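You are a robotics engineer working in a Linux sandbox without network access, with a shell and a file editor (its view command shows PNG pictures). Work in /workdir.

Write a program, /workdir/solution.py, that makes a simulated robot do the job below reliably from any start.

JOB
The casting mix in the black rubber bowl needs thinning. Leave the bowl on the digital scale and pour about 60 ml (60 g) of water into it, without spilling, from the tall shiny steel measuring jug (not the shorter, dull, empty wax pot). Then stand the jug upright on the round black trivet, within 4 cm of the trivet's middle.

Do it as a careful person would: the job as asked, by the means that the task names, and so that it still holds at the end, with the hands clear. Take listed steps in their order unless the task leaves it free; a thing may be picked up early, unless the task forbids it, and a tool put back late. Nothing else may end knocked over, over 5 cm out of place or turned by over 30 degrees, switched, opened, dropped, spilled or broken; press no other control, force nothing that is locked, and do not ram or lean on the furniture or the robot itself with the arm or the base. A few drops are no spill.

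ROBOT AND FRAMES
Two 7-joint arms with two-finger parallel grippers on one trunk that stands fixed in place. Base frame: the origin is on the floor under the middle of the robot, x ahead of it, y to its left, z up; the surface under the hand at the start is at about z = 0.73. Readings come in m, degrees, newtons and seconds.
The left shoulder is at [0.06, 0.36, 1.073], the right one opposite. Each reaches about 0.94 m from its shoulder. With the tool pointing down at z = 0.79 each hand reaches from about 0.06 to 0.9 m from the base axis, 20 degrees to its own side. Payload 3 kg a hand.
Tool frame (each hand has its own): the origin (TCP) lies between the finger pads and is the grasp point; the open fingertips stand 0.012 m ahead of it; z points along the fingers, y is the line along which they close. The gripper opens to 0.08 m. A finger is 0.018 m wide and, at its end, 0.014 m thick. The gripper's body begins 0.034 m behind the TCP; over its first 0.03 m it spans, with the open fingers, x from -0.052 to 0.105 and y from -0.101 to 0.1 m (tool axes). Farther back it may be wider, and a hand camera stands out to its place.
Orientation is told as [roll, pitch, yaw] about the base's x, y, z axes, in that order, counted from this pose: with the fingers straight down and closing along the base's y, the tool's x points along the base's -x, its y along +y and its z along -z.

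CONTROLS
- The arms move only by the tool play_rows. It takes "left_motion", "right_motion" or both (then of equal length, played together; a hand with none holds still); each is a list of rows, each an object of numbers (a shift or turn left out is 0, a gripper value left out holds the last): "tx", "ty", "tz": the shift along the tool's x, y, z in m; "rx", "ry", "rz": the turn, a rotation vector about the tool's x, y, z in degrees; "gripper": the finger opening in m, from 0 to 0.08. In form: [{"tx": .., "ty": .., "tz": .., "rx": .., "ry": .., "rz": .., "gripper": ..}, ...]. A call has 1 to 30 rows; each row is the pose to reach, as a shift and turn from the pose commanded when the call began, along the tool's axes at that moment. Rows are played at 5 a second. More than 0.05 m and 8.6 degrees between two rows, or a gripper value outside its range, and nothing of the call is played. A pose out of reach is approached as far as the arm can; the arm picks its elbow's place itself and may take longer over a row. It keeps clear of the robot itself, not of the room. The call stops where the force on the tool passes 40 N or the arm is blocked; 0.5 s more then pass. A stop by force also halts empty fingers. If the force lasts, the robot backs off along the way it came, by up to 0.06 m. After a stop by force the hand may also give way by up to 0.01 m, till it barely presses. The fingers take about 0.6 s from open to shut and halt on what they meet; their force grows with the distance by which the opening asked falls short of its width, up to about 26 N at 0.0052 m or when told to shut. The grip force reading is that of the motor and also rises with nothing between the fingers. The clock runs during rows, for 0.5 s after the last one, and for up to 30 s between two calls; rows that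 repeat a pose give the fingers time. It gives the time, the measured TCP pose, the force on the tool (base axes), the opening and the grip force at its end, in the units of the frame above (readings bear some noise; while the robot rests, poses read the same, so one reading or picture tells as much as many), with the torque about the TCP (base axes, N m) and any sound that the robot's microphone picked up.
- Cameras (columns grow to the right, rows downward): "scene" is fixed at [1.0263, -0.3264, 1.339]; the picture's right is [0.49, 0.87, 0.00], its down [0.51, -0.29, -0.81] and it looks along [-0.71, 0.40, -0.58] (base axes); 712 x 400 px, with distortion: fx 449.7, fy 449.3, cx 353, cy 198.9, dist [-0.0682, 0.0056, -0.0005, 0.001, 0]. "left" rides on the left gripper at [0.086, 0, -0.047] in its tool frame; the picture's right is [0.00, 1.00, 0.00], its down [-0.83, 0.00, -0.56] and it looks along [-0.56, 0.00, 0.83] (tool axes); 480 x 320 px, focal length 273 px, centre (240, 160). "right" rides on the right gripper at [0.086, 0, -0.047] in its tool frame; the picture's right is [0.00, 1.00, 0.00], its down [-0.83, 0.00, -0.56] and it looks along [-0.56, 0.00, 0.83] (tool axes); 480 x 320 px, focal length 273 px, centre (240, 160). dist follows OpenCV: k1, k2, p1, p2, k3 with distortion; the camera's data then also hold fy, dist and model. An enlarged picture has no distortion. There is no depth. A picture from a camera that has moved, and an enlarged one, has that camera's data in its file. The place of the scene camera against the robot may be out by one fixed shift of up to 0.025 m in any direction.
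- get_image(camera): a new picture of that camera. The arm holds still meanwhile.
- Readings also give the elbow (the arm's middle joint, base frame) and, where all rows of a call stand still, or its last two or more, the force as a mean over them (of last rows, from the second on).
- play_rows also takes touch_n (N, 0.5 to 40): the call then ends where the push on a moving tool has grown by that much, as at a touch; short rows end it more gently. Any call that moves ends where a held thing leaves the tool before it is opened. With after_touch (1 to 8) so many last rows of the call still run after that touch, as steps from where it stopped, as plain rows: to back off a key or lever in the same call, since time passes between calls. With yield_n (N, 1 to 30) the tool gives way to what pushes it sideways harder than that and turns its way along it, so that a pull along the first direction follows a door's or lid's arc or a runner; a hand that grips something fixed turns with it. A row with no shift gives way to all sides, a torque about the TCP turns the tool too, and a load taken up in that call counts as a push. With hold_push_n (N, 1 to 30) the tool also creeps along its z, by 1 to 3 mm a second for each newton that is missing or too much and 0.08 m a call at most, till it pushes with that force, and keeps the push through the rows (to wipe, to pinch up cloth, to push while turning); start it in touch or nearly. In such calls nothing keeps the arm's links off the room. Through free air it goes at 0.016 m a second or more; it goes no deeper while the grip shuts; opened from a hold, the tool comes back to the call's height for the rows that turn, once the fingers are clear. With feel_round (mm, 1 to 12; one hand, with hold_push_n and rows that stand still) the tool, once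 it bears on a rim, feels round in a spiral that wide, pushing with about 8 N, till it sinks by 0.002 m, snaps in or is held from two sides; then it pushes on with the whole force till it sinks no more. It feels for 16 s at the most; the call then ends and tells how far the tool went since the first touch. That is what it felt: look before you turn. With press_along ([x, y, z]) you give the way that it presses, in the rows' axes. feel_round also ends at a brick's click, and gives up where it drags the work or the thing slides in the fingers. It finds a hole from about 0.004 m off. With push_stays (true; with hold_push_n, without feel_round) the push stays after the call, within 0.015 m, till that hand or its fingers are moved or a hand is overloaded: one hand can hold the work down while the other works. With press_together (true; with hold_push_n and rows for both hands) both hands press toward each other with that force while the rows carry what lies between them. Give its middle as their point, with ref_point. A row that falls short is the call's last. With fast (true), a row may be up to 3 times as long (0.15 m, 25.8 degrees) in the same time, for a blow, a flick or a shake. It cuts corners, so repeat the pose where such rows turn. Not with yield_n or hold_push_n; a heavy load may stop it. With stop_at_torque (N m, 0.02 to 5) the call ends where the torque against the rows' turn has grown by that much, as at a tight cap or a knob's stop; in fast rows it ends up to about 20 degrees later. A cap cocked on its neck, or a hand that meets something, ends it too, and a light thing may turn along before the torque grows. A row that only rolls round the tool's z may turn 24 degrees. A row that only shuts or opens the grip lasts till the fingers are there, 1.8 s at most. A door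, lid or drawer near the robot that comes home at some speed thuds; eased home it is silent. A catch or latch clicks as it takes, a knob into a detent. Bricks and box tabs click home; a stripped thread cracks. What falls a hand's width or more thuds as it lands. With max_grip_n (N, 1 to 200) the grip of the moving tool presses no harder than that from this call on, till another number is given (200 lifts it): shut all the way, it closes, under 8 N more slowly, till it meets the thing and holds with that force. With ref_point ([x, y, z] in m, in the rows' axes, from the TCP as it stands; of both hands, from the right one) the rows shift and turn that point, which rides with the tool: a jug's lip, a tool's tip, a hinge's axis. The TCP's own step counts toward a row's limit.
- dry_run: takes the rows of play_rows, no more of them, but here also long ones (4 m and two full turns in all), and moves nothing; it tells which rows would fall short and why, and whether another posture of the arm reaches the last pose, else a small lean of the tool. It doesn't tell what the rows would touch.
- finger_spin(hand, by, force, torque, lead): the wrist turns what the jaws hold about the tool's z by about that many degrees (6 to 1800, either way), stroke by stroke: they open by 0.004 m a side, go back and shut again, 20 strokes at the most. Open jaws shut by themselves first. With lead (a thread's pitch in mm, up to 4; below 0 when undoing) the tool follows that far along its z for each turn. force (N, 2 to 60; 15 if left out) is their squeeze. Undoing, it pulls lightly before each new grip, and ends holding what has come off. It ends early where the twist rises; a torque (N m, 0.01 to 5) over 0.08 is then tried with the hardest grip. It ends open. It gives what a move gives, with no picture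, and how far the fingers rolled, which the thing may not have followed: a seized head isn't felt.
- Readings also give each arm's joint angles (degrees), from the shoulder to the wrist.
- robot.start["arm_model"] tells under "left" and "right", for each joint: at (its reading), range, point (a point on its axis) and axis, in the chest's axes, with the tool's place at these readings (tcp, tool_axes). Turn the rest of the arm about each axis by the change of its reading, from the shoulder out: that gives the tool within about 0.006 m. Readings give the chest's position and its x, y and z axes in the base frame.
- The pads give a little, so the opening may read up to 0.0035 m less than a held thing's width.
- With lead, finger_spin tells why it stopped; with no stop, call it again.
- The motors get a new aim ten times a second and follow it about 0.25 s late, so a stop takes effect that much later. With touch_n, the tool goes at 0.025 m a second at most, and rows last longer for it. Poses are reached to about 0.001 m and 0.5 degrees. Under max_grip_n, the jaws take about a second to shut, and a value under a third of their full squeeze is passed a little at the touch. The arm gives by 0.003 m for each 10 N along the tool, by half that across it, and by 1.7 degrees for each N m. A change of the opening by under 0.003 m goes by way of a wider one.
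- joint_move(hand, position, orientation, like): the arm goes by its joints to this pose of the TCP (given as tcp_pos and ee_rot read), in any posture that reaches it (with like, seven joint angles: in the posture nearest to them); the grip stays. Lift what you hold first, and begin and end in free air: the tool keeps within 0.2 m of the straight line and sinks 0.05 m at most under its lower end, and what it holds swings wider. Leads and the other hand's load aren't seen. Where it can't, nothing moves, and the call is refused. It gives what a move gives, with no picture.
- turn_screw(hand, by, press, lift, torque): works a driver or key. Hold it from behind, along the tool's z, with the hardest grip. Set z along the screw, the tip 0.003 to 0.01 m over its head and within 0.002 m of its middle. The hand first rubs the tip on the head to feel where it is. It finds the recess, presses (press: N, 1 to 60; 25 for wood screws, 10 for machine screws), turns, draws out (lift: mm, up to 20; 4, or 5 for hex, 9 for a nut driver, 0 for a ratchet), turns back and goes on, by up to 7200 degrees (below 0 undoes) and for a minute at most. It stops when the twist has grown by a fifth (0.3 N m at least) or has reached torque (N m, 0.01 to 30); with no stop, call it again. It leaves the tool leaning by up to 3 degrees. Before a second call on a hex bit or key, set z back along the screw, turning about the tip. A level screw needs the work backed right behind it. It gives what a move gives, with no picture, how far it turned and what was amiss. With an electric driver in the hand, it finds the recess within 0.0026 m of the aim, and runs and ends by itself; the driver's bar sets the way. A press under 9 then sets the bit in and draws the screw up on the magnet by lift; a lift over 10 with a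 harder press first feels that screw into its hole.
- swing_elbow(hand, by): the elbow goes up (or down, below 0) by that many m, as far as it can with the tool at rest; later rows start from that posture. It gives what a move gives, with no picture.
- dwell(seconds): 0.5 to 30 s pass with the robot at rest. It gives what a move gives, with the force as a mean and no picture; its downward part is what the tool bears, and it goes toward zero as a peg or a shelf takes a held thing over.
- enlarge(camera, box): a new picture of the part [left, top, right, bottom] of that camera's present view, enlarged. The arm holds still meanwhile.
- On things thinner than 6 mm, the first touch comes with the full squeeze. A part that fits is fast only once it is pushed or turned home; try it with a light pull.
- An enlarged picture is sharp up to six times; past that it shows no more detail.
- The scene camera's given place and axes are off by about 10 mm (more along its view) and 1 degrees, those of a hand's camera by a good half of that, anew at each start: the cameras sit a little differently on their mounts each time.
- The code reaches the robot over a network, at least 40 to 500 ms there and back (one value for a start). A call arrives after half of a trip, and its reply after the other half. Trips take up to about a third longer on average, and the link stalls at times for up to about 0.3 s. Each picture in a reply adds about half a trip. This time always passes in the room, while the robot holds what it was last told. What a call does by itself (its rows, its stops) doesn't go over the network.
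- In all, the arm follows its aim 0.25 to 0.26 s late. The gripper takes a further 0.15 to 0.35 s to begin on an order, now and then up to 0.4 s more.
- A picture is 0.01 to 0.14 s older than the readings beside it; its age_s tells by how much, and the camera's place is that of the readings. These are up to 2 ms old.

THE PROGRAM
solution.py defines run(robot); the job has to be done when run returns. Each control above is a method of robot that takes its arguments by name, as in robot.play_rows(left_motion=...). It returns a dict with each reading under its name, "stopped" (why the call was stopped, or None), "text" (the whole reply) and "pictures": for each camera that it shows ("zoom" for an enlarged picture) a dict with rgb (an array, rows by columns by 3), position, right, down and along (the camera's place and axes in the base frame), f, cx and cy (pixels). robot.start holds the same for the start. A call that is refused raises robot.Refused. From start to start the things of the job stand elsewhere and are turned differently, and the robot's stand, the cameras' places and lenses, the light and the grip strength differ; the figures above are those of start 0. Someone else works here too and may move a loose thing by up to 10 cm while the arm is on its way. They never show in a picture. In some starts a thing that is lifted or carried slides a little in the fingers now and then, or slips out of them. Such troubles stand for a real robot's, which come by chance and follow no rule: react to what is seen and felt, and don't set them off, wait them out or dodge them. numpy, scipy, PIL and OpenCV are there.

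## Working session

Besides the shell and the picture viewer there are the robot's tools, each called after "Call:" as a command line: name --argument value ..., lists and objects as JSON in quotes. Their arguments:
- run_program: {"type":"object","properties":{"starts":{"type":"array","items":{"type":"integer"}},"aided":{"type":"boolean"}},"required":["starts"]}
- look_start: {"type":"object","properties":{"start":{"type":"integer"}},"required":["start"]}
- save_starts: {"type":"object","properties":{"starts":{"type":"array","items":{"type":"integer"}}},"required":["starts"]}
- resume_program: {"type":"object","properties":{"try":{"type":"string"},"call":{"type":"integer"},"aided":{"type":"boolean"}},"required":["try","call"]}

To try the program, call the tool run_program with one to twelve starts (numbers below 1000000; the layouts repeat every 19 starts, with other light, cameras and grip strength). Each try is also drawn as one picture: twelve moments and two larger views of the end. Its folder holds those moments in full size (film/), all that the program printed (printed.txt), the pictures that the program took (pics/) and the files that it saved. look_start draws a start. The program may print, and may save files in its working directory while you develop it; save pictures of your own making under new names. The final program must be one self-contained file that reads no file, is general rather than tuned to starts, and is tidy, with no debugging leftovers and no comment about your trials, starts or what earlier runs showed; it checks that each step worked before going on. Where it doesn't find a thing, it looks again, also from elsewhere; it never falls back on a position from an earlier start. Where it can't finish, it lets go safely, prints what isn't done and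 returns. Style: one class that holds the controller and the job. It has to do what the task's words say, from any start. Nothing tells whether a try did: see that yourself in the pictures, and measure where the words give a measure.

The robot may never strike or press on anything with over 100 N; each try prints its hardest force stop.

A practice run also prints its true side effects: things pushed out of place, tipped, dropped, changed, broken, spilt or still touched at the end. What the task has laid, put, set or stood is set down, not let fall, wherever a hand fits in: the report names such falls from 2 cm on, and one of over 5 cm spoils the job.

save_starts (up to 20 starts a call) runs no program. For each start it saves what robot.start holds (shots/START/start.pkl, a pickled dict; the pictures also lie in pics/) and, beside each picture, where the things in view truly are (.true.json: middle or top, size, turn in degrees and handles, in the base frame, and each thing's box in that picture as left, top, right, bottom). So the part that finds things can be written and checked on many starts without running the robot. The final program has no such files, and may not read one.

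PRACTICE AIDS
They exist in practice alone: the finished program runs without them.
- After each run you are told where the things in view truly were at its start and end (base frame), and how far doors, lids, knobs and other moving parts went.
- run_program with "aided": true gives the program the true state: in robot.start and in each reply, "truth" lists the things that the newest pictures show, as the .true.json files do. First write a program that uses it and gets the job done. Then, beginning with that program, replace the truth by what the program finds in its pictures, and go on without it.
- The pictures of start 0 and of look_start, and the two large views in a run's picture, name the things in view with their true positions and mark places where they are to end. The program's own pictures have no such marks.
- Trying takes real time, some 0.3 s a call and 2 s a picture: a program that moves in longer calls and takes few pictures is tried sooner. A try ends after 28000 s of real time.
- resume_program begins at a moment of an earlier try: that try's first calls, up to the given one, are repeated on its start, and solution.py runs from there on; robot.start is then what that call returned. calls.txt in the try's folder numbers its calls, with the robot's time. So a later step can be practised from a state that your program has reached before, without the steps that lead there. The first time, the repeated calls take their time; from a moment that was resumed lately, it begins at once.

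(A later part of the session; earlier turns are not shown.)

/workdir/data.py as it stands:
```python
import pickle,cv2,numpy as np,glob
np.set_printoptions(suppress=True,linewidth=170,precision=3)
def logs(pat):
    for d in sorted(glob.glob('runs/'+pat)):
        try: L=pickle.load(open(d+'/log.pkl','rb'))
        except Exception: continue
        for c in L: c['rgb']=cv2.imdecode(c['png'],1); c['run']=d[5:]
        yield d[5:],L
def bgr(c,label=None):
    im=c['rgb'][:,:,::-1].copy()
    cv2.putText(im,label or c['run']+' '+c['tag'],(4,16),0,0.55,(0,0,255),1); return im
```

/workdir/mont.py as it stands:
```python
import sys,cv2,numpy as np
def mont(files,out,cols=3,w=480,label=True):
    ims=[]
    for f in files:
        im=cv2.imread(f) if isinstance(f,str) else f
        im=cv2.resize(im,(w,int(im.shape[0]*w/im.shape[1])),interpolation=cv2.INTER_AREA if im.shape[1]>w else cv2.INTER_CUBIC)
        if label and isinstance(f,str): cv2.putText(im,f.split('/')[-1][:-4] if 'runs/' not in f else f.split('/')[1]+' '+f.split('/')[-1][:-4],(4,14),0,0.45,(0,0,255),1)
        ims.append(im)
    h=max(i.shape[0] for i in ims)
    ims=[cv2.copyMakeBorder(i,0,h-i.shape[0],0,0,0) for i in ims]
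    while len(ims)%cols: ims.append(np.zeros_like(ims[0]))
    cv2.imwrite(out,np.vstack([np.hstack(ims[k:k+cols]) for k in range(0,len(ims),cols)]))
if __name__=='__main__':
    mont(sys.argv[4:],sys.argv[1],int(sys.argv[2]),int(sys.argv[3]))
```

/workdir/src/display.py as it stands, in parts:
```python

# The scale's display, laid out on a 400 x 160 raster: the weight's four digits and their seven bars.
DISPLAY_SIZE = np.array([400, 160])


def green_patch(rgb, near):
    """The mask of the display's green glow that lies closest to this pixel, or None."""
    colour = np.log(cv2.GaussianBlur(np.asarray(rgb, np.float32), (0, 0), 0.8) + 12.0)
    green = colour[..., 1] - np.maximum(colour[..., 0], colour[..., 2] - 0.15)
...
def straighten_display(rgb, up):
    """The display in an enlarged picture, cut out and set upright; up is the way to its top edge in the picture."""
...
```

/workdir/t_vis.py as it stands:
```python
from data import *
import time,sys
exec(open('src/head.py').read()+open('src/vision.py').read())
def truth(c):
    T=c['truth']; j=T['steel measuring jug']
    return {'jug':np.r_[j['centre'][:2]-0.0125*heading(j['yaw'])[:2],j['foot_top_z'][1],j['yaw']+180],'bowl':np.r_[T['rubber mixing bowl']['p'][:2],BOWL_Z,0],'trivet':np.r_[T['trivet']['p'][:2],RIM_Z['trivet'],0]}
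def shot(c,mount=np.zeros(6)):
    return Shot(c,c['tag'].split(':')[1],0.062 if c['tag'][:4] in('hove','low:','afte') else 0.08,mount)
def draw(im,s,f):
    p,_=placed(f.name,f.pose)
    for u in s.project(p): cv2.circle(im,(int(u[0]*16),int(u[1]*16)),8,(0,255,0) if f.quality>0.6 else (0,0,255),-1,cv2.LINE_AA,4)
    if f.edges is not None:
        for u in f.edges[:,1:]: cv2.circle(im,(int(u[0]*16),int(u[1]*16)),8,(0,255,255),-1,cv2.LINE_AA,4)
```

View /workdir/v/a.png

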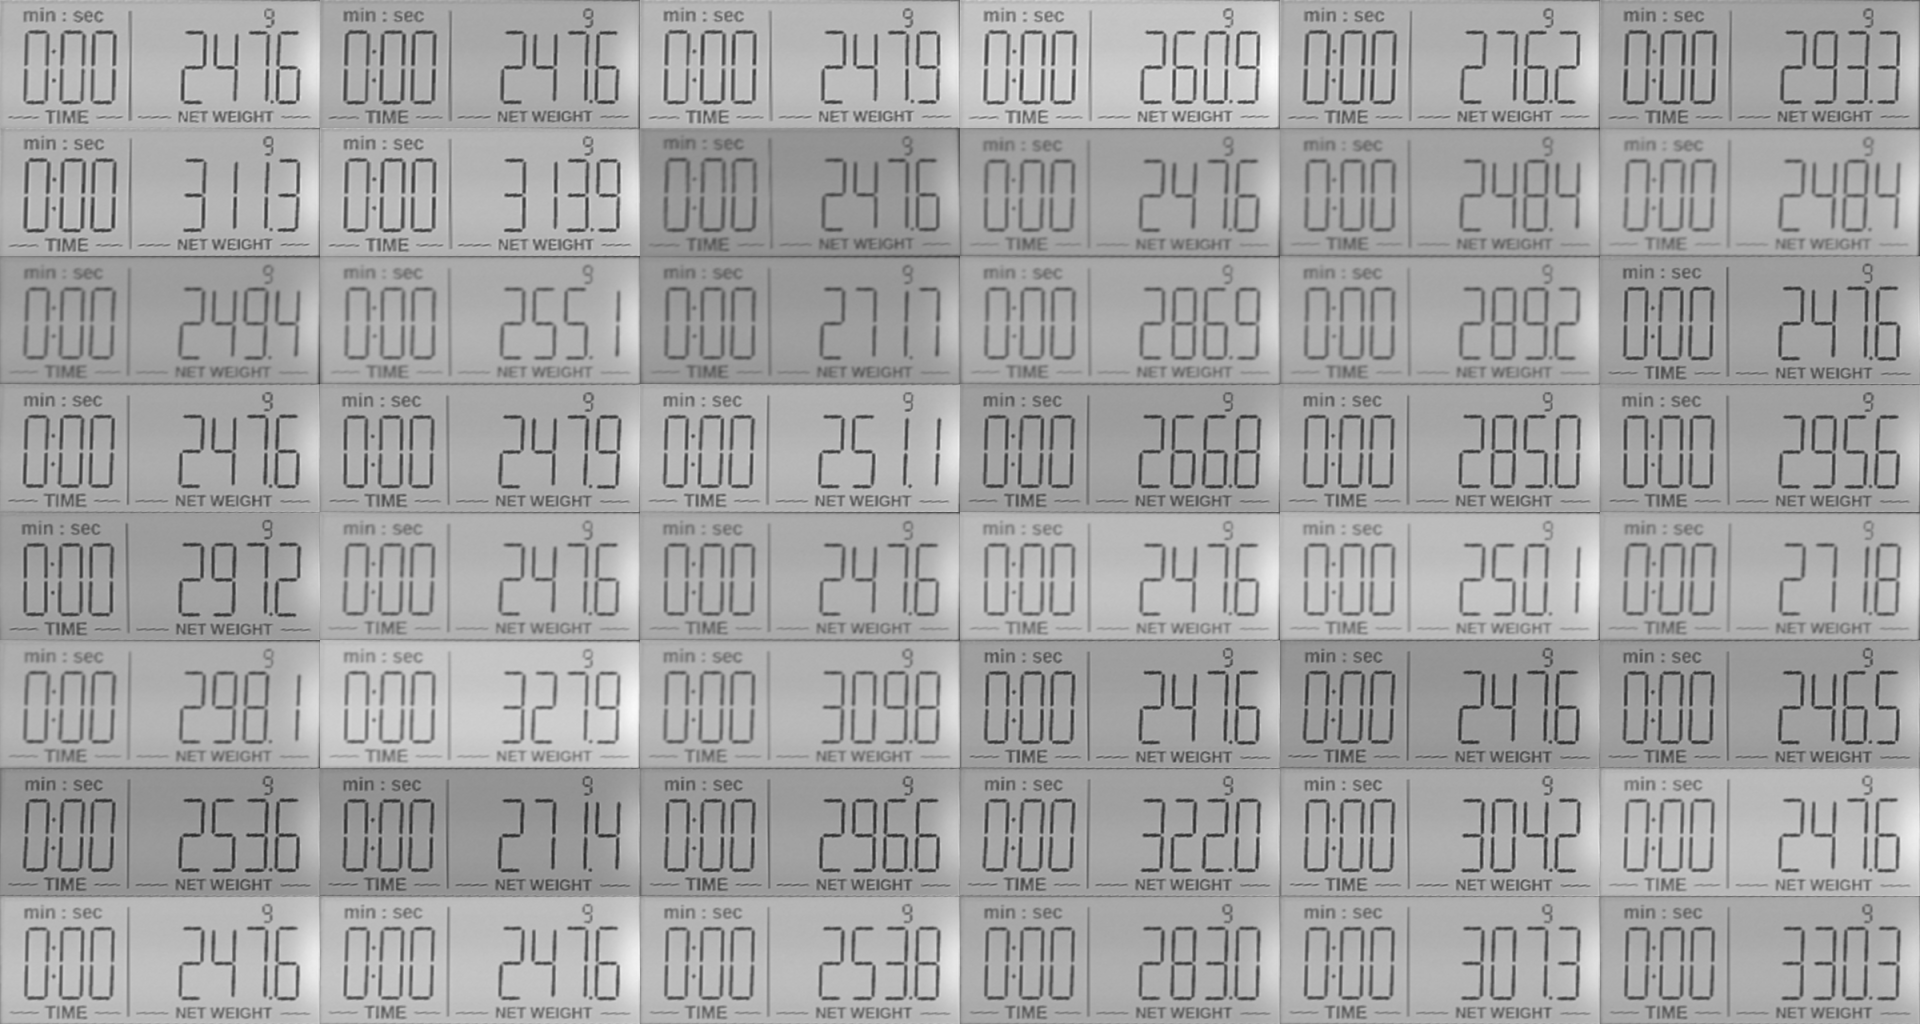

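View /workdir/v/b.png

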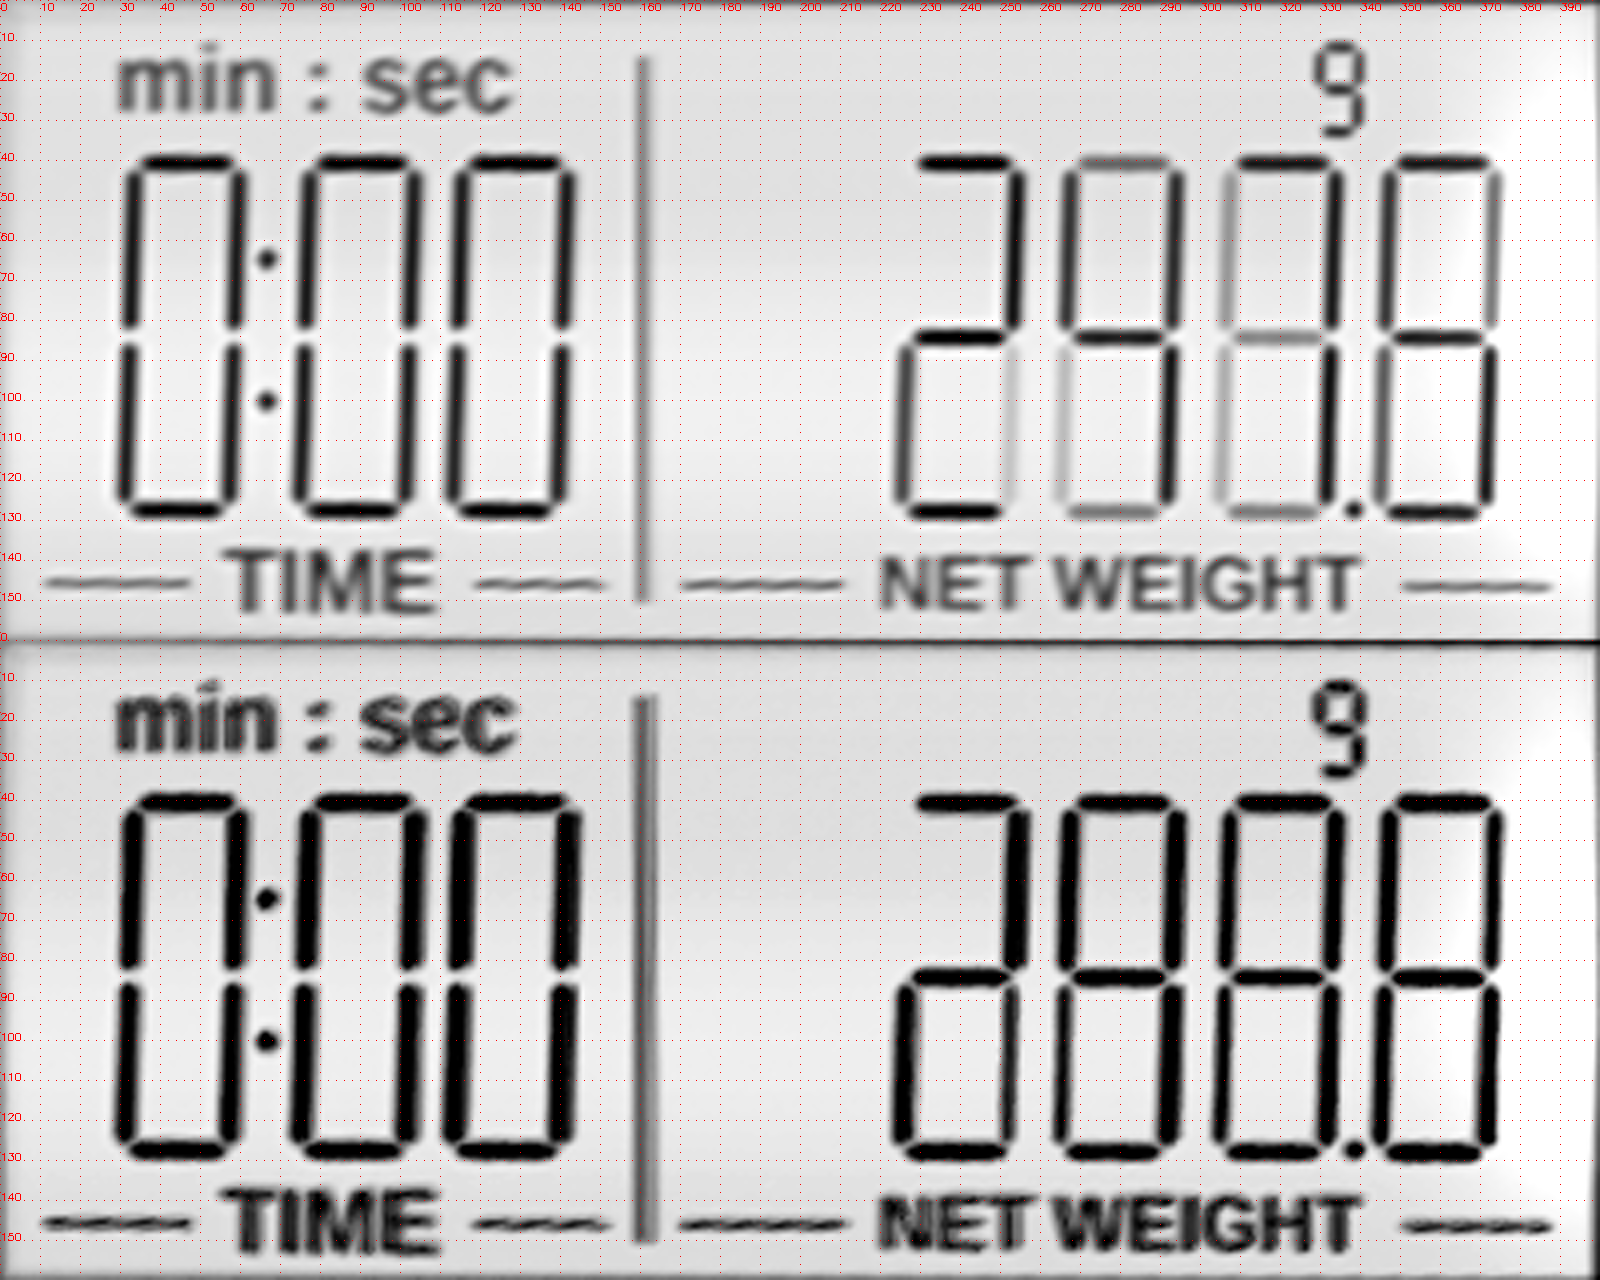

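```bash
cd /workdir && python - <<'E'
s=open('src/display.py').read()
s=s.replace('''DISPLAY_SIZE = np.array([400, 160])
''','''DISPLAY_SIZE = np.array([400, 160])
DIGIT_COLUMNS = (200.0, 239.8, 279.6, 319.3, 359.1)
BARS = dict(a=(1.2, 41), b=(13.8, 62), c=(12.4, 106), d=(-1.2, 128), e=(-13.8, 106), f=(-12.4, 62), g=(0, 84.5))
DIGITS = {"abcdef": "0", "bc": "1", "abdeg": "2", "abcdg": "3", "bcfg": "4", "acdfg": "5", "acdefg": "6",
          "abc": "7", "abcdefg": "8", "abcdfg": "9", "": " "}
''').replace("four digits and their seven bars","digits and their seven bars")
s+='''

def read_display(face):
    """The grams on a straightened display, or None if any bar is in doubt."""
    face = face.astype(np.float32)
    ink = 1.0 - face / np.maximum(cv2.blur(cv2.dilate(cv2.blur(face, (3, 3)), np.ones((15, 15))), (9, 9)), 1.0)
    level_bars = cv2.dilate(cv2.blur(ink, (12, 3)), np.ones((7, 1)))
    upright_bars = cv2.dilate(cv2.blur(ink, (3, 24)), np.ones((1, 7)))
    bars = np.array([[(level_bars if name in "adg" else upright_bars)[int(y), int(column + x)]
                      for name, (x, y) in BARS.items()] for column in DIGIT_COLUMNS])
    dark, clear = np.percentile(bars, 85), np.percentile(bars, 10)
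    share = (bars - clear) / max(dark - clear, 1e-6)
    if dark - clear < 0.08 or (np.abs(share - 0.45) < 0.12).any():
        return None
    text = "".join(DIGITS.get("".join(name for name, on in zip(BARS, digit > 0.45) if on), "?") for digit in share)
    return int(text) / 10 if text.lstrip().isdigit() else None
'''
open('src/display.py','w').write(s)
E
cat > t_disp.py <<'E'
from t_vis import *
exec(open('src/display.py').read())
for n,L in logs(sys.argv[1]):
    for c in L:
        if c.get('zoom') or c['tag'].startswith('disp'):
            up=np.array([-np.array(c['right'])[0],-np.array(c['down'])[0]])
            f=straighten_display(c['rgb'],up/np.linalg.norm(up)); T=c['truth']; b=T['rubber mixing bowl']; j=T['steel measuring jug']
            print(n,c['tag'],None if f is None else read_display(f),c['time'],b['centre'],b['tilt'],b['yaw'],j['centre'],j['tilt'],c['tcp']['right'] if 'tcp' in c else '')
E
python t_disp.py '00[56]*'
```

```text
005_start1 disp:left 247.6 48.6 [0.628, -0.104, 0.803] 0 92.0 [0.495, 0.032, 0.834] 1 [ 0.458  0.069  0.876  0.2    0.    44.5  ]
005_start1 disp48:left 247.6 62.8 [0.628, -0.104, 0.803] 0 92.0 [0.542, -0.015, 0.909] 45 [ 0.538 -0.012  0.975 47.7   -0.1   44.2  ]
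005_start1 disp50:left 247.9 67.8 [0.628, -0.104, 0.803] 0 92.0 [0.543, -0.016, 0.91] 47 [ 0.54  -0.014  0.977 49.9   -0.2   44.3  ]
005_start1 disp52:left 260.9 72.8 [0.628, -0.104, 0.803] 0 92.0 [0.544, -0.017, 0.913] 49 [ 0.543 -0.017  0.979 52.1    0.2   44.3  ]
005_start1 disp53:left 276.2 77.0 [0.628, -0.104, 0.803] 0 92.0 [0.544, -0.017, 0.914] 50 [ 0.544 -0.018  0.98  53.     0.1   44.3  ]
005_start1 disp54:left 293.3 81.2 [0.628, -0.104, 0.803] 0 92.0 [0.544, -0.018, 0.915] 51 [ 0.545 -0.019  0.982 53.9    0.    44.3  ]
005_start1 disp55:left 311.3 85.4 [0.628, -0.104, 0.803] 0 92.0 [0.544, -0.018, 0.916] 52 [ 0.545 -0.02   0.983 54.8    0.    44.3  ]
005_start1 dispend:left 313.9 92.0 [0.628, -0.104, 0.803] 0 92.0 [0.511, 0.015, 0.838] 3 [ 0.474  0.052  0.878  0.3    0.1   44.3  ]
005_start4 disp:left 247.6 94.3 [0.628, -0.054, 0.803] 0 92.0 [0.469, 0.089, 0.8] 1 [ 0.449  0.107  0.877  0.2   -0.7   48.6  ]
006_start2 disp0:left 247.6 37.6 [0.628, -0.104, 0.803] 0 92.0 [0.498, 0.03, 0.819] 1 [ 0.463  0.066  0.864  0.    -0.3   44.2  ]
006_start2 disp48.0:left 248.4 55.6 [0.628, -0.104, 0.803] 0 92.0 [0.535, -0.01, 0.903] 44 [ 0.536 -0.01   0.977 47.8   -0.1   44.4  ]
006_start2 disp50.0:left 248.4 60.5 [0.628, -0.104, 0.803] 0 92.0 [0.536, -0.011, 0.904] 46 [ 0.539 -0.014  0.978 49.9    0.    44.4  ]
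006_start2 disp51.3:left 249.4 65.0 [0.628, -0.104, 0.803] 0 92.0 [0.536, -0.011, 0.907] 47 [ 0.54  -0.015  0.98  51.1   -0.1   44.4  ]
006_start2 disp52.5:left 255.1 69.3 [0.628, -0.104, 0.803] 0 92.0 [0.537, -0.011, 0.909] 49 [ 0.542 -0.015  0.982 52.4    0.    44.4  ]
006_start2 disp53.4:left 271.7 73.4 [0.628, -0.104, 0.803] 0 92.0 [0.537, -0.011, 0.911] 50 [ 0.543 -0.017  0.983 53.6   -0.1   44.4  ]
006_start2 disp54.3:left 286.9 77.4 [0.628, -0.104, 0.803] 0 92.0 [0.537, -0.012, 0.911] 50 [ 0.544 -0.018  0.984 54.2    0.    44.4  ]
006_start2 dispend:left 289.2 84.8 [0.628, -0.104, 0.803] 0 92.0 [0.508, 0.019, 0.816] 2 [ 0.473  0.056  0.868  0.3   -0.1   44.3  ]
006_start3 disp0:left 247.6 85.3 [0.728, -0.054, 0.803] 0 92.0 [0.597, 0.078, 0.823] 1 [ 0.561  0.114  0.864  0.1   -0.1   44.8  ]
006_start3 disp48.0:left 247.6 104.0 [0.728, -0.054, 0.803] 0 92.0 [0.64, 0.035, 0.91] 45 [ 0.635  0.04   0.976 47.6    0.    44.7  ]
006_start3 disp50.0:left 247.9 109.4 [0.728, -0.054, 0.803] 0 92.0 [0.641, 0.034, 0.912] 47 [ 0.638  0.036  0.979 49.9    0.1   44.7  ]
006_start3 disp51.3:left 251.1 114.1 [0.728, -0.054, 0.803] 0 92.0 [0.642, 0.034, 0.913] 48 [ 0.64   0.035  0.98  51.    -0.1   44.7  ]
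006_start3 disp52.5:left 266.8 118.7 [0.728, -0.054, 0.803] 0 92.0 [0.642, 0.033, 0.915] 49 [ 0.641  0.033  0.981 52.6   -0.2   44.7  ]
006_start3 disp53.4:left 285.0 123.1 [0.728, -0.054, 0.803] 0 92.0 [0.642, 0.033, 0.916] 50 [ 0.643  0.032  0.982 53.5    0.1   44.7  ]
006_start3 disp54.3:left 295.6 127.5 [0.728, -0.054, 0.803] 0 92.0 [0.642, 0.032, 0.917] 51 [ 0.643  0.031  0.983 53.9    0.2   44.7  ]
006_start3 dispend:left 297.2 135.1 [0.728, -0.054, 0.803] 0 92.0 [0.607, 0.068, 0.827] 3 [ 0.571  0.105  0.868  0.     0.    44.6  ]
006_start4 disp0:left 247.6 91.0 [0.628, -0.054, 0.803] 0 92.0 [0.489, 0.07, 0.824] 1 [ 0.45   0.105  0.867 -0.1   -0.2   48.1  ]
006_start4 disp48.0:left 247.6 108.8 [0.628, -0.054, 0.803] 0 92.0 [0.533, 0.031, 0.91] 45 [ 0.53   0.034  0.978 48.2   -0.2   48.3  ]
006_start4 disp50.0:left 247.6 113.7 [0.628, -0.054, 0.803] 0 92.0 [0.535, 0.03, 0.912] 47 [ 0.533  0.031  0.98  49.9   -0.2   48.4  ]
006_start4 disp51.3:left 250.1 118.2 [0.628, -0.054, 0.803] 0 92.0 [0.535, 0.03, 0.915] 48 [ 0.535  0.031  0.982 51.2    0.1   48.4  ]
006_start4 disp52.5:left 271.8 122.5 [0.628, -0.054, 0.803] 0 92.0 [0.535, 0.029, 0.916] 49 [ 0.536  0.028  0.983 52.2   -0.2   48.4  ]
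006_start4 disp53.4:left 298.1 126.6 [0.628, -0.054, 0.803] 0 92.0 [0.535, 0.029, 0.916] 51 [ 0.537  0.027  0.984 53.4    0.2   48.4  ]
006_start4 disp54.3:left 327.9 130.7 [0.628, -0.054, 0.803] 0 92.0 [0.537, 0.029, 0.917] 51 [ 0.539  0.026  0.984 54.4    0.1   48.3  ]
006_start4 dispend:left 309.8 138.0 [0.628, -0.054, 0.803] 0 92.0 [0.499, 0.06, 0.827] 3 [ 0.461  0.095  0.869  0.5    0.    48.3  ]
006_start5 disp0:left 247.6 72.8 [0.678, -0.154, 0.803] 0 92.0 [0.564, -0.007, 0.826] 1 [ 0.531  0.033  0.866  0.    -0.4   38.5  ]
006_start5 disp48.0:left 247.6 93.7 [0.678, -0.154, 0.803] 0 92.0 [0.601, -0.055, 0.911] 45 [ 0.597 -0.051  0.977 48.2   -0.2   38.3  ]
006_start5 disp50.0:left 246.5 99.2 [0.678, -0.154, 0.803] 0 92.0 [0.602, -0.058, 0.913] 47 [ 0.599 -0.054  0.979 49.8   -0.1   38.3  ]
006_start5 disp51.3:left 253.6 104.2 [0.678, -0.154, 0.803] 0 92.0 [0.602, -0.057, 0.914] 48 [ 0.6   -0.056  0.981 51.4   -0.6   38.3  ]
006_start5 disp52.5:left 271.4 109.1 [0.678, -0.154, 0.803] 0 92.0 [0.603, -0.058, 0.916] 49 [ 0.602 -0.058  0.983 52.4   -0.5   38.3  ]
006_start5 disp53.4:left 296.6 113.8 [0.678, -0.154, 0.803] 0 92.0 [0.604, -0.059, 0.917] 50 [ 0.603 -0.059  0.983 53.4   -0.5   38.3  ]
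006_start5 disp54.3:left 322.0 118.5 [0.678, -0.154, 0.803] 0 92.0 [0.603, -0.059, 0.918] 51 [ 0.603 -0.06   0.984 54.3   -0.5   38.3  ]
006_start5 dispend:left 304.2 126.6 [0.678, -0.154, 0.803] 0 92.0 [0.573, -0.02, 0.829] 3 [ 0.54   0.022  0.869  0.    -0.1   38.2  ]
006_start6 disp0:left 247.6 40.3 [0.628, -0.154, 0.803] 0 92.0 [0.51, -0.012, 0.822] 2 [ 0.476  0.028  0.866 -0.2    0.1   40.   ]
006_start6 disp48.0:left 247.6 61.5 [0.628, -0.154, 0.803] 0 92.0 [0.547, -0.056, 0.909] 45 [ 0.544 -0.054  0.977 47.7   -0.2   40.2  ]
006_start6 disp50.0:left 247.6 67.2 [0.628, -0.154, 0.803] 0 92.0 [0.548, -0.057, 0.91] 47 [ 0.547 -0.056  0.978 50.     0.    40.1  ]
006_start6 disp51.3:left 253.8 72.6 [0.628, -0.154, 0.803] 0 92.0 [0.548, -0.058, 0.913] 48 [ 0.548 -0.058  0.981 51.     0.1   40.2  ]
006_start6 disp52.5:left 283.0 77.8 [0.628, -0.154, 0.803] 0 92.0 [0.548, -0.058, 0.913] 50 [ 0.549 -0.06   0.981 52.5    0.    40.2  ]
006_start6 disp53.4:left 307.3 82.7 [0.628, -0.154, 0.803] 0 92.0 [0.549, -0.059, 0.915] 51 [ 0.55  -0.061  0.983 53.5    0.1   40.1  ]
006_start6 disp54.3:left 330.3 87.7 [0.628, -0.154, 0.803] 0 92.0 [0.55, -0.059, 0.916] 51 [ 0.552 -0.062  0.984 54.3   -0.2   40.1  ]
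006_start6 dispend:left 310.4 96.1 [0.628, -0.154, 0.803] 0 92.0 [0.519, -0.023, 0.825] 3 [ 0.485  0.017  0.868  0.5    0.    39.9  ]
006_start7 disp0:left 247.6 35.6 [0.678, -0.104, 0.803] 0 92.0 [0.551, 0.032, 0.822] 1 [ 0.517  0.07   0.865  0.     0.1   42.4  ]
006_start7 disp48.0:left 247.6 54.4 [0.678, -0.104, 0.803] 0 92.0 [0.592, -0.011, 0.909] 45 [ 0.589 -0.007  0.976 48.1    0.    42.5  ]
006_start7 disp50.0:left 247.8 59.5 [0.678, -0.104, 0.803] 0 92.0 [0.593, -0.013, 0.911] 46 [ 0.591 -0.011  0.979 49.8   -0.2   42.5  ]
006_start7 disp51.3:left 252.0 64.3 [0.678, -0.104, 0.803] 0 92.0 [0.594, -0.013, 0.914] 48 [ 0.593 -0.012  0.981 51.4    0.    42.5  ]
006_start7 disp52.5:left 262.3 68.9 [0.678, -0.104, 0.803] 0 92.0 [0.595, -0.012, 0.914] 49 [ 0.595 -0.013  0.982 52.3   -0.2   42.5  ]
006_start7 disp53.4:left 277.1 73.3 [0.678, -0.104, 0.803] 0 92.0 [0.595, -0.013, 0.915] 50 [ 0.595 -0.014  0.983 53.4    0.1   42.5  ]
006_start7 disp54.3:left 294.1 77.7 [0.678, -0.104, 0.803] 0 92.0 [0.596, -0.014, 0.916] 51 [ 0.597 -0.015  0.984 54.2   -0.2   42.5  ]
006_start7 dispend:left 297.0 85.5 [0.678, -0.104, 0.803] 0 92.0 [0.562, 0.022, 0.827] 3 [ 0.527  0.061  0.869  0.1   -0.2   42.5  ]
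006_start8 disp0:left 247.6 31.9 [0.678, -0.104, 0.803] 0 92.0 [0.553, 0.033, 0.823] 1 [ 0.517  0.071  0.865  0.    -0.4   42.7  ]
006_start8 disp48.0:left 247.6 50.7 [0.678, -0.104, 0.803] 0 92.0 [0.593, -0.012, 0.91] 45 [ 0.589 -0.008  0.976 47.9    0.1   42.5  ]
006_start8 disp50.0:left 244.8 55.8 [0.678, -0.104, 0.803] 0 92.0 [0.595, -0.013, 0.912] 47 [ 0.593 -0.01   0.979 49.8    0.1   42.6  ]
006_start8 disp51.3:left 251.8 60.6 [0.678, -0.104, 0.803] 0 92.0 [0.595, -0.013, 0.914] 48 [ 0.594 -0.011  0.98  50.9    0.1   42.6  ]
006_start8 disp52.5:left 268.6 65.1 [0.678, -0.104, 0.803] 0 92.0 [0.595, -0.013, 0.916] 49 [ 0.595 -0.013  0.982 52.2   -0.1   42.6  ]
006_start8 disp53.4:left 288.1 69.5 [0.678, -0.104, 0.803] 0 92.0 [0.595, -0.014, 0.917] 50 [ 0.595 -0.015  0.983 53.3   -0.1   42.6  ]
006_start8 disp54.3:left 307.4 73.8 [0.678, -0.104, 0.803] 0 92.0 [0.596, -0.014, 0.917] 51 [ 0.597 -0.016  0.984 54.3   -0.1   42.6  ]
006_start8 dispend:left 311.0 81.6 [0.678, -0.104, 0.803] 0 92.0 [0.563, 0.022, 0.822] 2 [ 0.527  0.061  0.868  0.3   -0.1   42.7  ]
006_start9 disp0:left 247.6 41.4 [0.678, -0.054, 0.803] 0 92.0 [0.545, 0.073, 0.826] 1 [ 0.507  0.11   0.865  0.    -0.1   46.2  ]
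006_start9 disp48.0:left 247.6 64.1 [0.678, -0.054, 0.803] 0 92.0 [0.588, 0.034, 0.911] 46 [ 0.584  0.038  0.976 48.1    0.    46.3  ]
006_start9 disp50.0:left 248.6 70.6 [0.678, -0.054, 0.803] 0 92.0 [0.59, 0.031, 0.914] 48 [ 0.586  0.034  0.979 50.1   -0.1   46.3  ]
006_start9 disp51.3:left 265.6 76.4 [0.678, -0.054, 0.803] 0 92.0 [0.59, 0.03, 0.916] 49 [ 0.588  0.032  0.981 51.3    0.    46.3  ]
006_start9 disp52.5:left 291.6 82.2 [0.678, -0.054, 0.803] 0 92.0 [0.59, 0.03, 0.917] 50 [ 0.589  0.031  0.982 52.4   -0.2   46.3  ]
006_start9 disp53.4:left 311.9 87.7 [0.678, -0.054, 0.803] 0 92.0 [0.591, 0.029, 0.918] 51 [ 0.59   0.03   0.983 53.     0.    46.3  ]
006_start9 disp54.3:left 342.5 93.2 [0.678, -0.054, 0.803] 0 92.0 [0.592, 0.029, 0.919] 52 [ 0.592  0.029  0.984 54.3    0.1   46.3  ]
006_start9 dispend:left 320.3 102.0 [0.678, -0.054, 0.803] 0 92.0 [0.554, 0.065, 0.83] 2 [ 0.516  0.101  0.869  0.3   -0.2   46.1  ]
```

```bash
cd /workdir && cat runs/006_start6/calls.txt | cut -c1-150 | sed -n 25,70p; ls runs/006_start6 runs/006_start6/film; cat runs/006_start6/printed.txt
```

```text
25 42.8 s play_rows
26 46.6 s play_rows
27 50.5 s play_rows
28 54.4 s play_rows
29 54.7 s get_image
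30 55.3 s get_image
31 58.6 s play_rows
32 61.5 s dwell
33 61.8 s enlarge
34 64.4 s play_rows
35 67.2 s dwell
36 67.5 s enlarge
37 69.7 s play_rows
38 72.6 s dwell
39 72.9 s enlarge
40 74.9 s play_rows
41 77.8 s dwell
42 78.1 s enlarge
43 79.9 s play_rows
44 82.7 s dwell
45 83.1 s enlarge
46 84.9 s play_rows
47 87.7 s dwell
48 88.0 s enlarge
49 91.0 s play_rows
50 96.1 s play_rows
51 96.5 s enlarge
52 97.9 s play_rows
53 98.2 s get_image
54 100.0 s play_rows
55 100.4 s get_image
56 104.0 s play_rows
57 105.0 s play_rows
58 108.7 s play_rows
59 109.0 s get_image
60 111.0 s play_rows
61 113.1 s play_rows
62 115.4 s play_rows
63 115.8 s get_image
runs/006_start6:
calls.txt
film
film.png
log.pkl
pics
printed.txt
solution.py

runs/006_start6/film:
00_0s.png
01_13s.png
02_19s.png
03_32s.png
04_47s.png
05_55s.png
06_67s.png
07_73s.png
08_83s.png
09_97s.png
10_104s.png
11_116s.png
 rel shut/play_rows 25.8 [ -0. -52.  39.   1.  90.] w 0.0474 F 0.0 T [0.12, -0.05, 0.01] roll 0 z 0.8393
grip 0.0474 24.7
weight 8.46 [0.45, -0.38, -0.02]
route 0.26 [[0.37, 0.08, 0.76, -128.0], [0.52, -0.02, 0.76, -50.06]]
 rel carry/play_rows 36.0 [ -0. -52.  43.   2. -90.] w 0.0474 F -8.6 T [0.43, 0.38, -0.02] roll 0 z 0.8649
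observer -80 55 0.42 facing -50
route 0.41 [[0.52, -0.02, 0.76, -50.06], [0.38, -0.11, 0.76, -50.06]]
put at 0.858 [-0.4, -0.1, -5.7]
END jug-trivet [0.    0.001 0.   ]
```

```bash
cd /workdir && cp solution.py v/aided_v1.py && cat src/head.py src/display.py > solution.py && cat >> solution.py <<'E'
def run(robot):
    def rd():
        r=robot.enlarge(camera='left',box=[200,133,280,187]); c=r['pictures']['zoom']
        up=np.array([-np.array(c['right'])[0],-np.array(c['down'])[0]]); f=straighten_display(c['rgb'],up/np.linalg.norm(up))
        return None if f is None else read_display(f)
    out=[]
    for k in range(16):
        g=rd(); r=robot.dwell(seconds=0.5 if k<8 else 3); out.append((r['time'],g,r['right_mean force'][2]))
    print(out); print(r['text'])
    for k in range(3):
        robot.play_rows(right_motion=[{'rx':1.0}]*2); print('back',[rd() for _ in range(4)], robot.dwell(seconds=1)['right_ee_rot'])
E
```

```text
(no output)
```

Call:
resume_program --try "006_start6" --call 46 --aided true

```text
start 6: the program ran to its end; ended at 147 s after 50 calls; force stops 0; side effects: steel jug tipped; steel jug is still touched; picture: runs/007_start6/film.png
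truly, at the start (base frame, m): steel measuring jug middle [0.375, 0.094, 0.799], turned 52.0 degrees; rubber mixing bowl middle [0.628, -0.154, 0.803], turned 92.0 degrees; trivet top [0.378, -0.107, 0.744], turned -98.0 degrees; stirring stick middle [0.679, 0.194, 0.804], turned -110.0 degrees; stirring stick middle [0.688, 0.207, 0.804], turned -142.0 degrees; stirring stick middle [0.678, 0.181, 0.804], turned -81.0 degrees; stirring stick middle [0.701, 0.212, 0.804], turned -172.0 degrees; stirring stick middle [0.683, 0.168, 0.804], turned -52.0 degrees; stirring stick middle [0.715, 0.211, 0.804], turned 159.0 degrees; stirring stick middle [0.695, 0.159, 0.804], turned -22.0 degrees; stirring stick middle [0.726, 0.203, 0.804], turned 130.0 degrees; stirring stick middle [0.709, 0.157, 0.804], turned 7.0 degrees; red jar lid middle [0.515, 0.28, 0.812], turned 70.0 degrees; stirring stick middle [0.732, 0.189, 0.804], turned 99.0 degrees; stirring stick middle [0.722, 0.162, 0.804], turned 37.0 degrees; stirring stick middle [0.731, 0.175, 0.804], turned 69.0 degrees
truly, at the end (base frame, m): steel measuring jug middle [0.551, -0.061, 0.915], turned 130.0 degrees; rubber mixing bowl middle [0.628, -0.154, 0.803], turned 92.0 degrees; ribbed scale mat middle [0.626, -0.155, 0.758], turned 92.0 degrees; digital scale middle [0.655, -0.153, 0.743], turned 92.0 degrees; stirring stick middle [0.709, 0.157, 0.804], turned 7.0 degrees; tare button middle [0.716, -0.103, 0.751], slid to -0.0 (shut 0.0, open 0.001); stirring stick middle [0.695, 0.159, 0.804], turned -22.0 degrees; stirring stick middle [0.722, 0.162, 0.804], turned 37.0 degrees; stirring stick middle [0.683, 0.168, 0.804], turned -52.0 degrees; stirring stick middle [0.731, 0.175, 0.804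], turned 69.0 degrees; power button middle [0.732, -0.106, 0.748], slid to -0.0 (shut 0.0, open 0.001); stirring stick middle [0.678, 0.181, 0.804], turned -81.0 degrees; stirring stick middle [0.732, 0.189, 0.804], turned 99.0 degrees; stirring stick middle [0.679, 0.194, 0.804], turned -110.0 degrees; stirring stick middle [0.726, 0.203, 0.804], turned 130.0 degrees; unit button middle [0.719, -0.198, 0.751], slid to -0.0 (shut 0.0, open 0.001)
truly, parts that move: tare button slides from 0 (shut) to 1 (open) mm: -0 at the start, -0 to -0 on the way, -0 at the end; power button slides from 0 (shut) to 1 (open) mm: -0 at the start, -0 to -0 on the way, -0 at the end; unit button slides from 0 (shut) to 1 (open) mm: -0 at the start, -0 to -0 on the way, -0 at the end
[(84.0, 317.4, -8.01), (85.8, 327.5, -8.07), (87.6, 334.2, -7.7), (89.5, 337.3, -8.03), (91.2, 339.8, -7.75), (93.0, 342.1, -7.97), (94.8, 344.7, -7.79), (96.7, 346.9, -7.67), (101.1, 348.8, -7.88), (105.4, 353.7, -7.9), (109.7, 357.0, -7.81), (114.0, 358.6, -7.74), (118.6, 361.0, -7.79), (123.0, 363.3, -7.87), (127.3, 365.7, -7.69), (131.6, 366.8, -7.74)]
time: 131.6
left_tcp_pos: [0.6996, -0.0011, 1.0482]
left_ee_rot: [0.1, -0.7, -79.9]
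left_contact_force: [-0.6, -0.5, -0.3]
left_mean force: [0.06, 0.04, -0.08]
left_wrist_torque: [-0.02, -0.02, 0.0]
left_gripper_width: 0.0801
left_grasp_force: 0.1
left_joint angles: [23.4, 36.3, 8.6, 69.8, -4.8, 73.7, -48.2]
left_elbow: [0.2868, 0.2466, 1.2783]
right_tcp_pos: [0.5518, -0.0621, 0.9835]
right_ee_rot: [54.3, -0.2, 40.0]
right_contact_force: [0.0, 0.5, -6.3]
right_mean force: [0.02, -0.03, -7.74]
right_wrist_torque: [-0.04, -0.03, -0.01]
right_gripper_width: 0.0469
right_grasp_force: 23.4
right_joint angles: [-22.9, 30.4, 45.3, 107.7, 31.1, 72.7, -33.8]
right_elbow: [0.2757, -0.3885, 1.3168]
chest position: [-0.0001, -0.0001, 1.073]
chest axes: [[1.0, 0.0, -0.0001], [0.0, 1.0, 0.0], [0.0001, 0.0, 1.0]]
back [335.0, 335.0, 335.0, 335.0] [53.4, 0.2, 40.0]
back [335.0, 335.0, 335.0, 335.0] [52.3, 0.2, 39.9]
back [335.0, 335.0, 335.0, 335.0] [51.4, 0.2, 39.9]
```

```bash
cd /workdir && for i in 2 3 4 5 7 8 9; do echo == $i; grep -E "rel|STOP|SETB|put|SOUND|grip" runs/006_start$i/printed.txt | cut -c1-170; done; echo; grep -E "rel|STOP|SETB|put|SOUND|grip" runs/005_start*/printed.txt | cut -c1-200
```

```text
== 2
 rel shut/play_rows 21.2 [  0. -52.  41.  -0. -90.] w 0.0476 F 0.8 T [-0.12, 0.03, -0.02] roll 0 z 0.8404
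grip 0.0476 19.9
 rel carry/play_rows 33.2 [  0. -50.  46.   1. -90.] w 0.0485 F -8.6 T [0.39, 0.39, 0.01] roll 0 z 0.8648
 rel tilt/play_rows 49.8 [  1. -54.  50.  -4. -90.] w 0.0467 F -8.6 T [0.04, 0.03, -0.02] roll 45 z 0.9724
 rel untilt/play_rows 84.8 [  1. -51.  53.   2.  90.] w 0.0473 F -8.1 T [0.32, 0.38, -0.01] roll 0 z 0.8682
 rel totrivet/play_rows 94.3 [  2. -33.  76.  -1. -86.] w 0.0379 F -0.6 T [0.02, 0.01, -0.02] roll -1 z 0.8741
STOP totrivet/play_rows stopped in row 4 (right hand): the held thing left the tool; the commanded pose is now the measured one
SETBACK carry totrivet
 rel shut/play_rows 111.2 [ -1. -52.  41.   1.  89.] w 0.0476 F 0.3 T [0.08, 0.07, 0.02] roll 0 z 0.8412
grip 0.0476 19.5
put at 0.8558 [0.4, 0.4, -6.7]
== 3
 rel shut/play_rows 33.6 [  0. -52.  39.   1. -90.] w 0.0478 F 0.4 T [0.1, -0.06, 0.02] roll 0 z 0.8395
grip 0.0478 22.1
put at 0.8401 [0.7, 0.1, -8.1]
 rel shut/play_rows 72.5 [ -0. -52.  42.   1. -90.] w 0.0476 F 0.4 T [0.07, 0.09, 0.02] roll 0 z 0.8406
grip 0.0476 22.2
put at 0.8563 [0.6, 0.1, -5.6]
== 4
 rel shut/play_rows 34.4 [  0. -52.  38.   1. -90.] w 0.0475 F 0.1 T [-0.02, -0.32, -0.01] roll 0 z 0.8386
grip 0.0475 37.2
 rel stage/play_rows 42.7 [ -0. -53.  41.   3.  90.] w 0.0469 F -8.1 T [-0.58, -0.2, 0.01] roll 0 z 0.8653
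put at 0.8418 [-0.1, 0.5, -7.9]
 rel shut/play_rows 76.6 [ -0. -51.  43.  -0. -90.] w 0.0476 F 0.8 T [-0.21, 0.19, 0.01] roll 0 z 0.8427
grip 0.0476 38.2
 rel totrivet/play_rows 146.4 [ -0. -53.  42.   3.  90.] w 0.047 F -8.4 T [0.36, 0.4, -0.04] roll 0 z 0.8712
put at 0.8571 [0.4, -0.7, -5.4]
== 5
 rel shut/play_rows 20.1 [ -0.  52.  40.   1. -90.] w 0.0476 F 0.5 T [-0.06, -0.08, -0.01] roll 0 z 0.84
grip 0.0476 29.1
put at 0.8398 [-1.1, 0.1, -8.0]
 rel shut/play_rows 54.1 [ -1. -52.  40.   1.  89.] w 0.0475 F 1.0 T [-0.13, 0.0, -0.05] roll 0 z 0.84
grip 0.0475 28.2
put at 0.8548 [0.1, -0.1, -6.8]
== 7
 rel shut/play_rows 22.6 [  1. -51.  43.  -0. -90.] w 0.048 F -0.1 T [0.11, 0.08, -0.04] roll 0 z 0.8423
grip 0.048 25.8
 rel tilt/play_rows 48.1 [  1. -53.  42.  -4. -90.] w 0.0472 F -8.1 T [0.06, 0.06, -0.02] roll 45 z 0.9733
put at 0.8571 [-0.5, -0.4, -9.1]
== 8
 rel shut/play_rows 18.8 [  0. -52.  41.   1.  90.] w 0.0472 F 1.2 T [0.14, 0.27, 0.0] roll 0 z 0.8407
grip 0.0472 36.2
 rel untilt/play_rows 81.6 [  1. -53.  46.   2. -90.] w 0.0471 F -7.0 T [0.38, 0.37, 0.05] roll 0 z 0.868
SETBACK carry raise
SETBACK no hover
SETBACK no hover
SETBACK no hover
SETBACK no hover
SETBACK no hover
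 rel shut/play_rows 139.3 [  0. -52.  39.   1. -90.] w 0.0472 F 0.6 T [0.08, 0.02, -0.02] roll 0 z 0.8396
grip 0.0472 36.1
put at 0.8539 [-0.6, -0.1, -6.4]
== 9
 rel shut/play_rows 27.9 [ -0. -52.  38.   1. -90.] w 0.0477 F 1.0 T [0.13, -0.02, -0.04] roll 0 z 0.8387
grip 0.0477 27.0
put at 0.8529 [0.7, -0.3, -5.3]

runs/005_start1/printed.txt: rel shut 20.7 [  0. -51.  42.   1.] 0.0474 [-0.27, -0.13, 0.01] 0
runs/005_start1/printed.txt:grip 0.0474 26.0 [0.9, 0.6, -0.1]
runs/005_start1/printed.txt:put at 0.8557 [-1.1, -0.6, -4.1]
runs/005_start1/printed.txt: rel open 124.4 [ -0. -54.  43.  -0.] 0.0637 [0.01, 0.03, 0.0] 0
runs/005_start1/printed.txt: rel up 126.4 [ -1. -55. 173.  -0.] 0.0637 [-0.01, 0.04, -0.03] 0
runs/005_start4/printed.txt:relay left -1 172.00000000000003 39.2714957243424
runs/005_start4/printed.txt: rel shut 25.2 [-0. 52. 41.  1.] 0.0472 [-0.03, -0.09, -0.02] 0
runs/005_start4/printed.txt:grip 0.0472 40.5 [-3.9, 0.8, 0.1]
runs/005_start4/printed.txt: rel turn 43.0 [-1. 28. 78. -0.] 0.0045 [-0.12, 0.08, 0.05] 0
runs/005_start4/printed.txt:STOP turn stopped in row 24 (left hand): the held thing left the tool; the commanded pose is now the measured one
runs/005_start4/printed.txt:put at 0.8765 [-0.5, 1.1, -1.0]
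runs/005_start4/printed.txt: rel up 48.0 [  1.  28. 207.  -0.] 0.0637 [-0.02, 0.02, -0.01] 0
runs/005_start4/printed.txt: rel shut 68.7 [  0. -52.  59.   3.] 0.042 [-0.6, 0.26, 0.01] 1
runs/005_start4/printed.txt:grip 0.042 35.4 [-1.7, -3.3, 7.6]
runs/005_start4/printed.txt: rel lift 70.1 [  0. -29.  70.  -1.] 0.0048 [-0.37, 0.16, -0.02] 1
runs/005_start4/printed.txt:STOP lift stopped in row 3 (right hand): the held thing left the tool; the commanded pose is now the measured one
runs/005_start4/printed.txt: rel carry 88.7 [  1. -15.  80.  11.] 0.0058 [0.1, 0.14, 0.04] 0
runs/005_start4/printed.txt: rel lower 91.3 [  1. -27.  76.   1.] 0.005 [0.14, 0.07, 0.02] 0
runs/005_start4/printed.txt: rel pre 95.8 [  1. -25.  78.   3.] 0.0051 [0.16, 0.1, 0.03] 0
runs/005_start4/printed.txt: rel tilt 97.8 [  2. -22. 100.  -9.] 0.0 [0.05, 0.03, 0.01] 9
runs/005_start4/printed.txt:STOP tilt stopped in row 8 (right hand): the held thing left the tool; the commanded pose is now the measured one
runs/005_start4/printed.txt:    rep=s.note(s.r.play_rows(**{h+'_motion':s.rows(h,p[i:i+30],grip) for h,p in paths.items()},**k),tag)
```

```bash
cd /workdir && cat > /tmp/m1.py <<'E'
import sys; sys.path.insert(0,'/workdir')
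from data import *
from mont import mont
ims=[]
for n,L in logs('006*[267]'):
    for t in ('held:','held45','held2','obs45'):
        cs=[c for c in L if c['tag'].startswith(t)]
        ims.append(bgr(cs[0]) if cs else np.zeros((320,480,3),np.uint8))
mont(ims,'v/a.png',4,480)
E
python /tmp/m1.py
```

```text
(no output)
```

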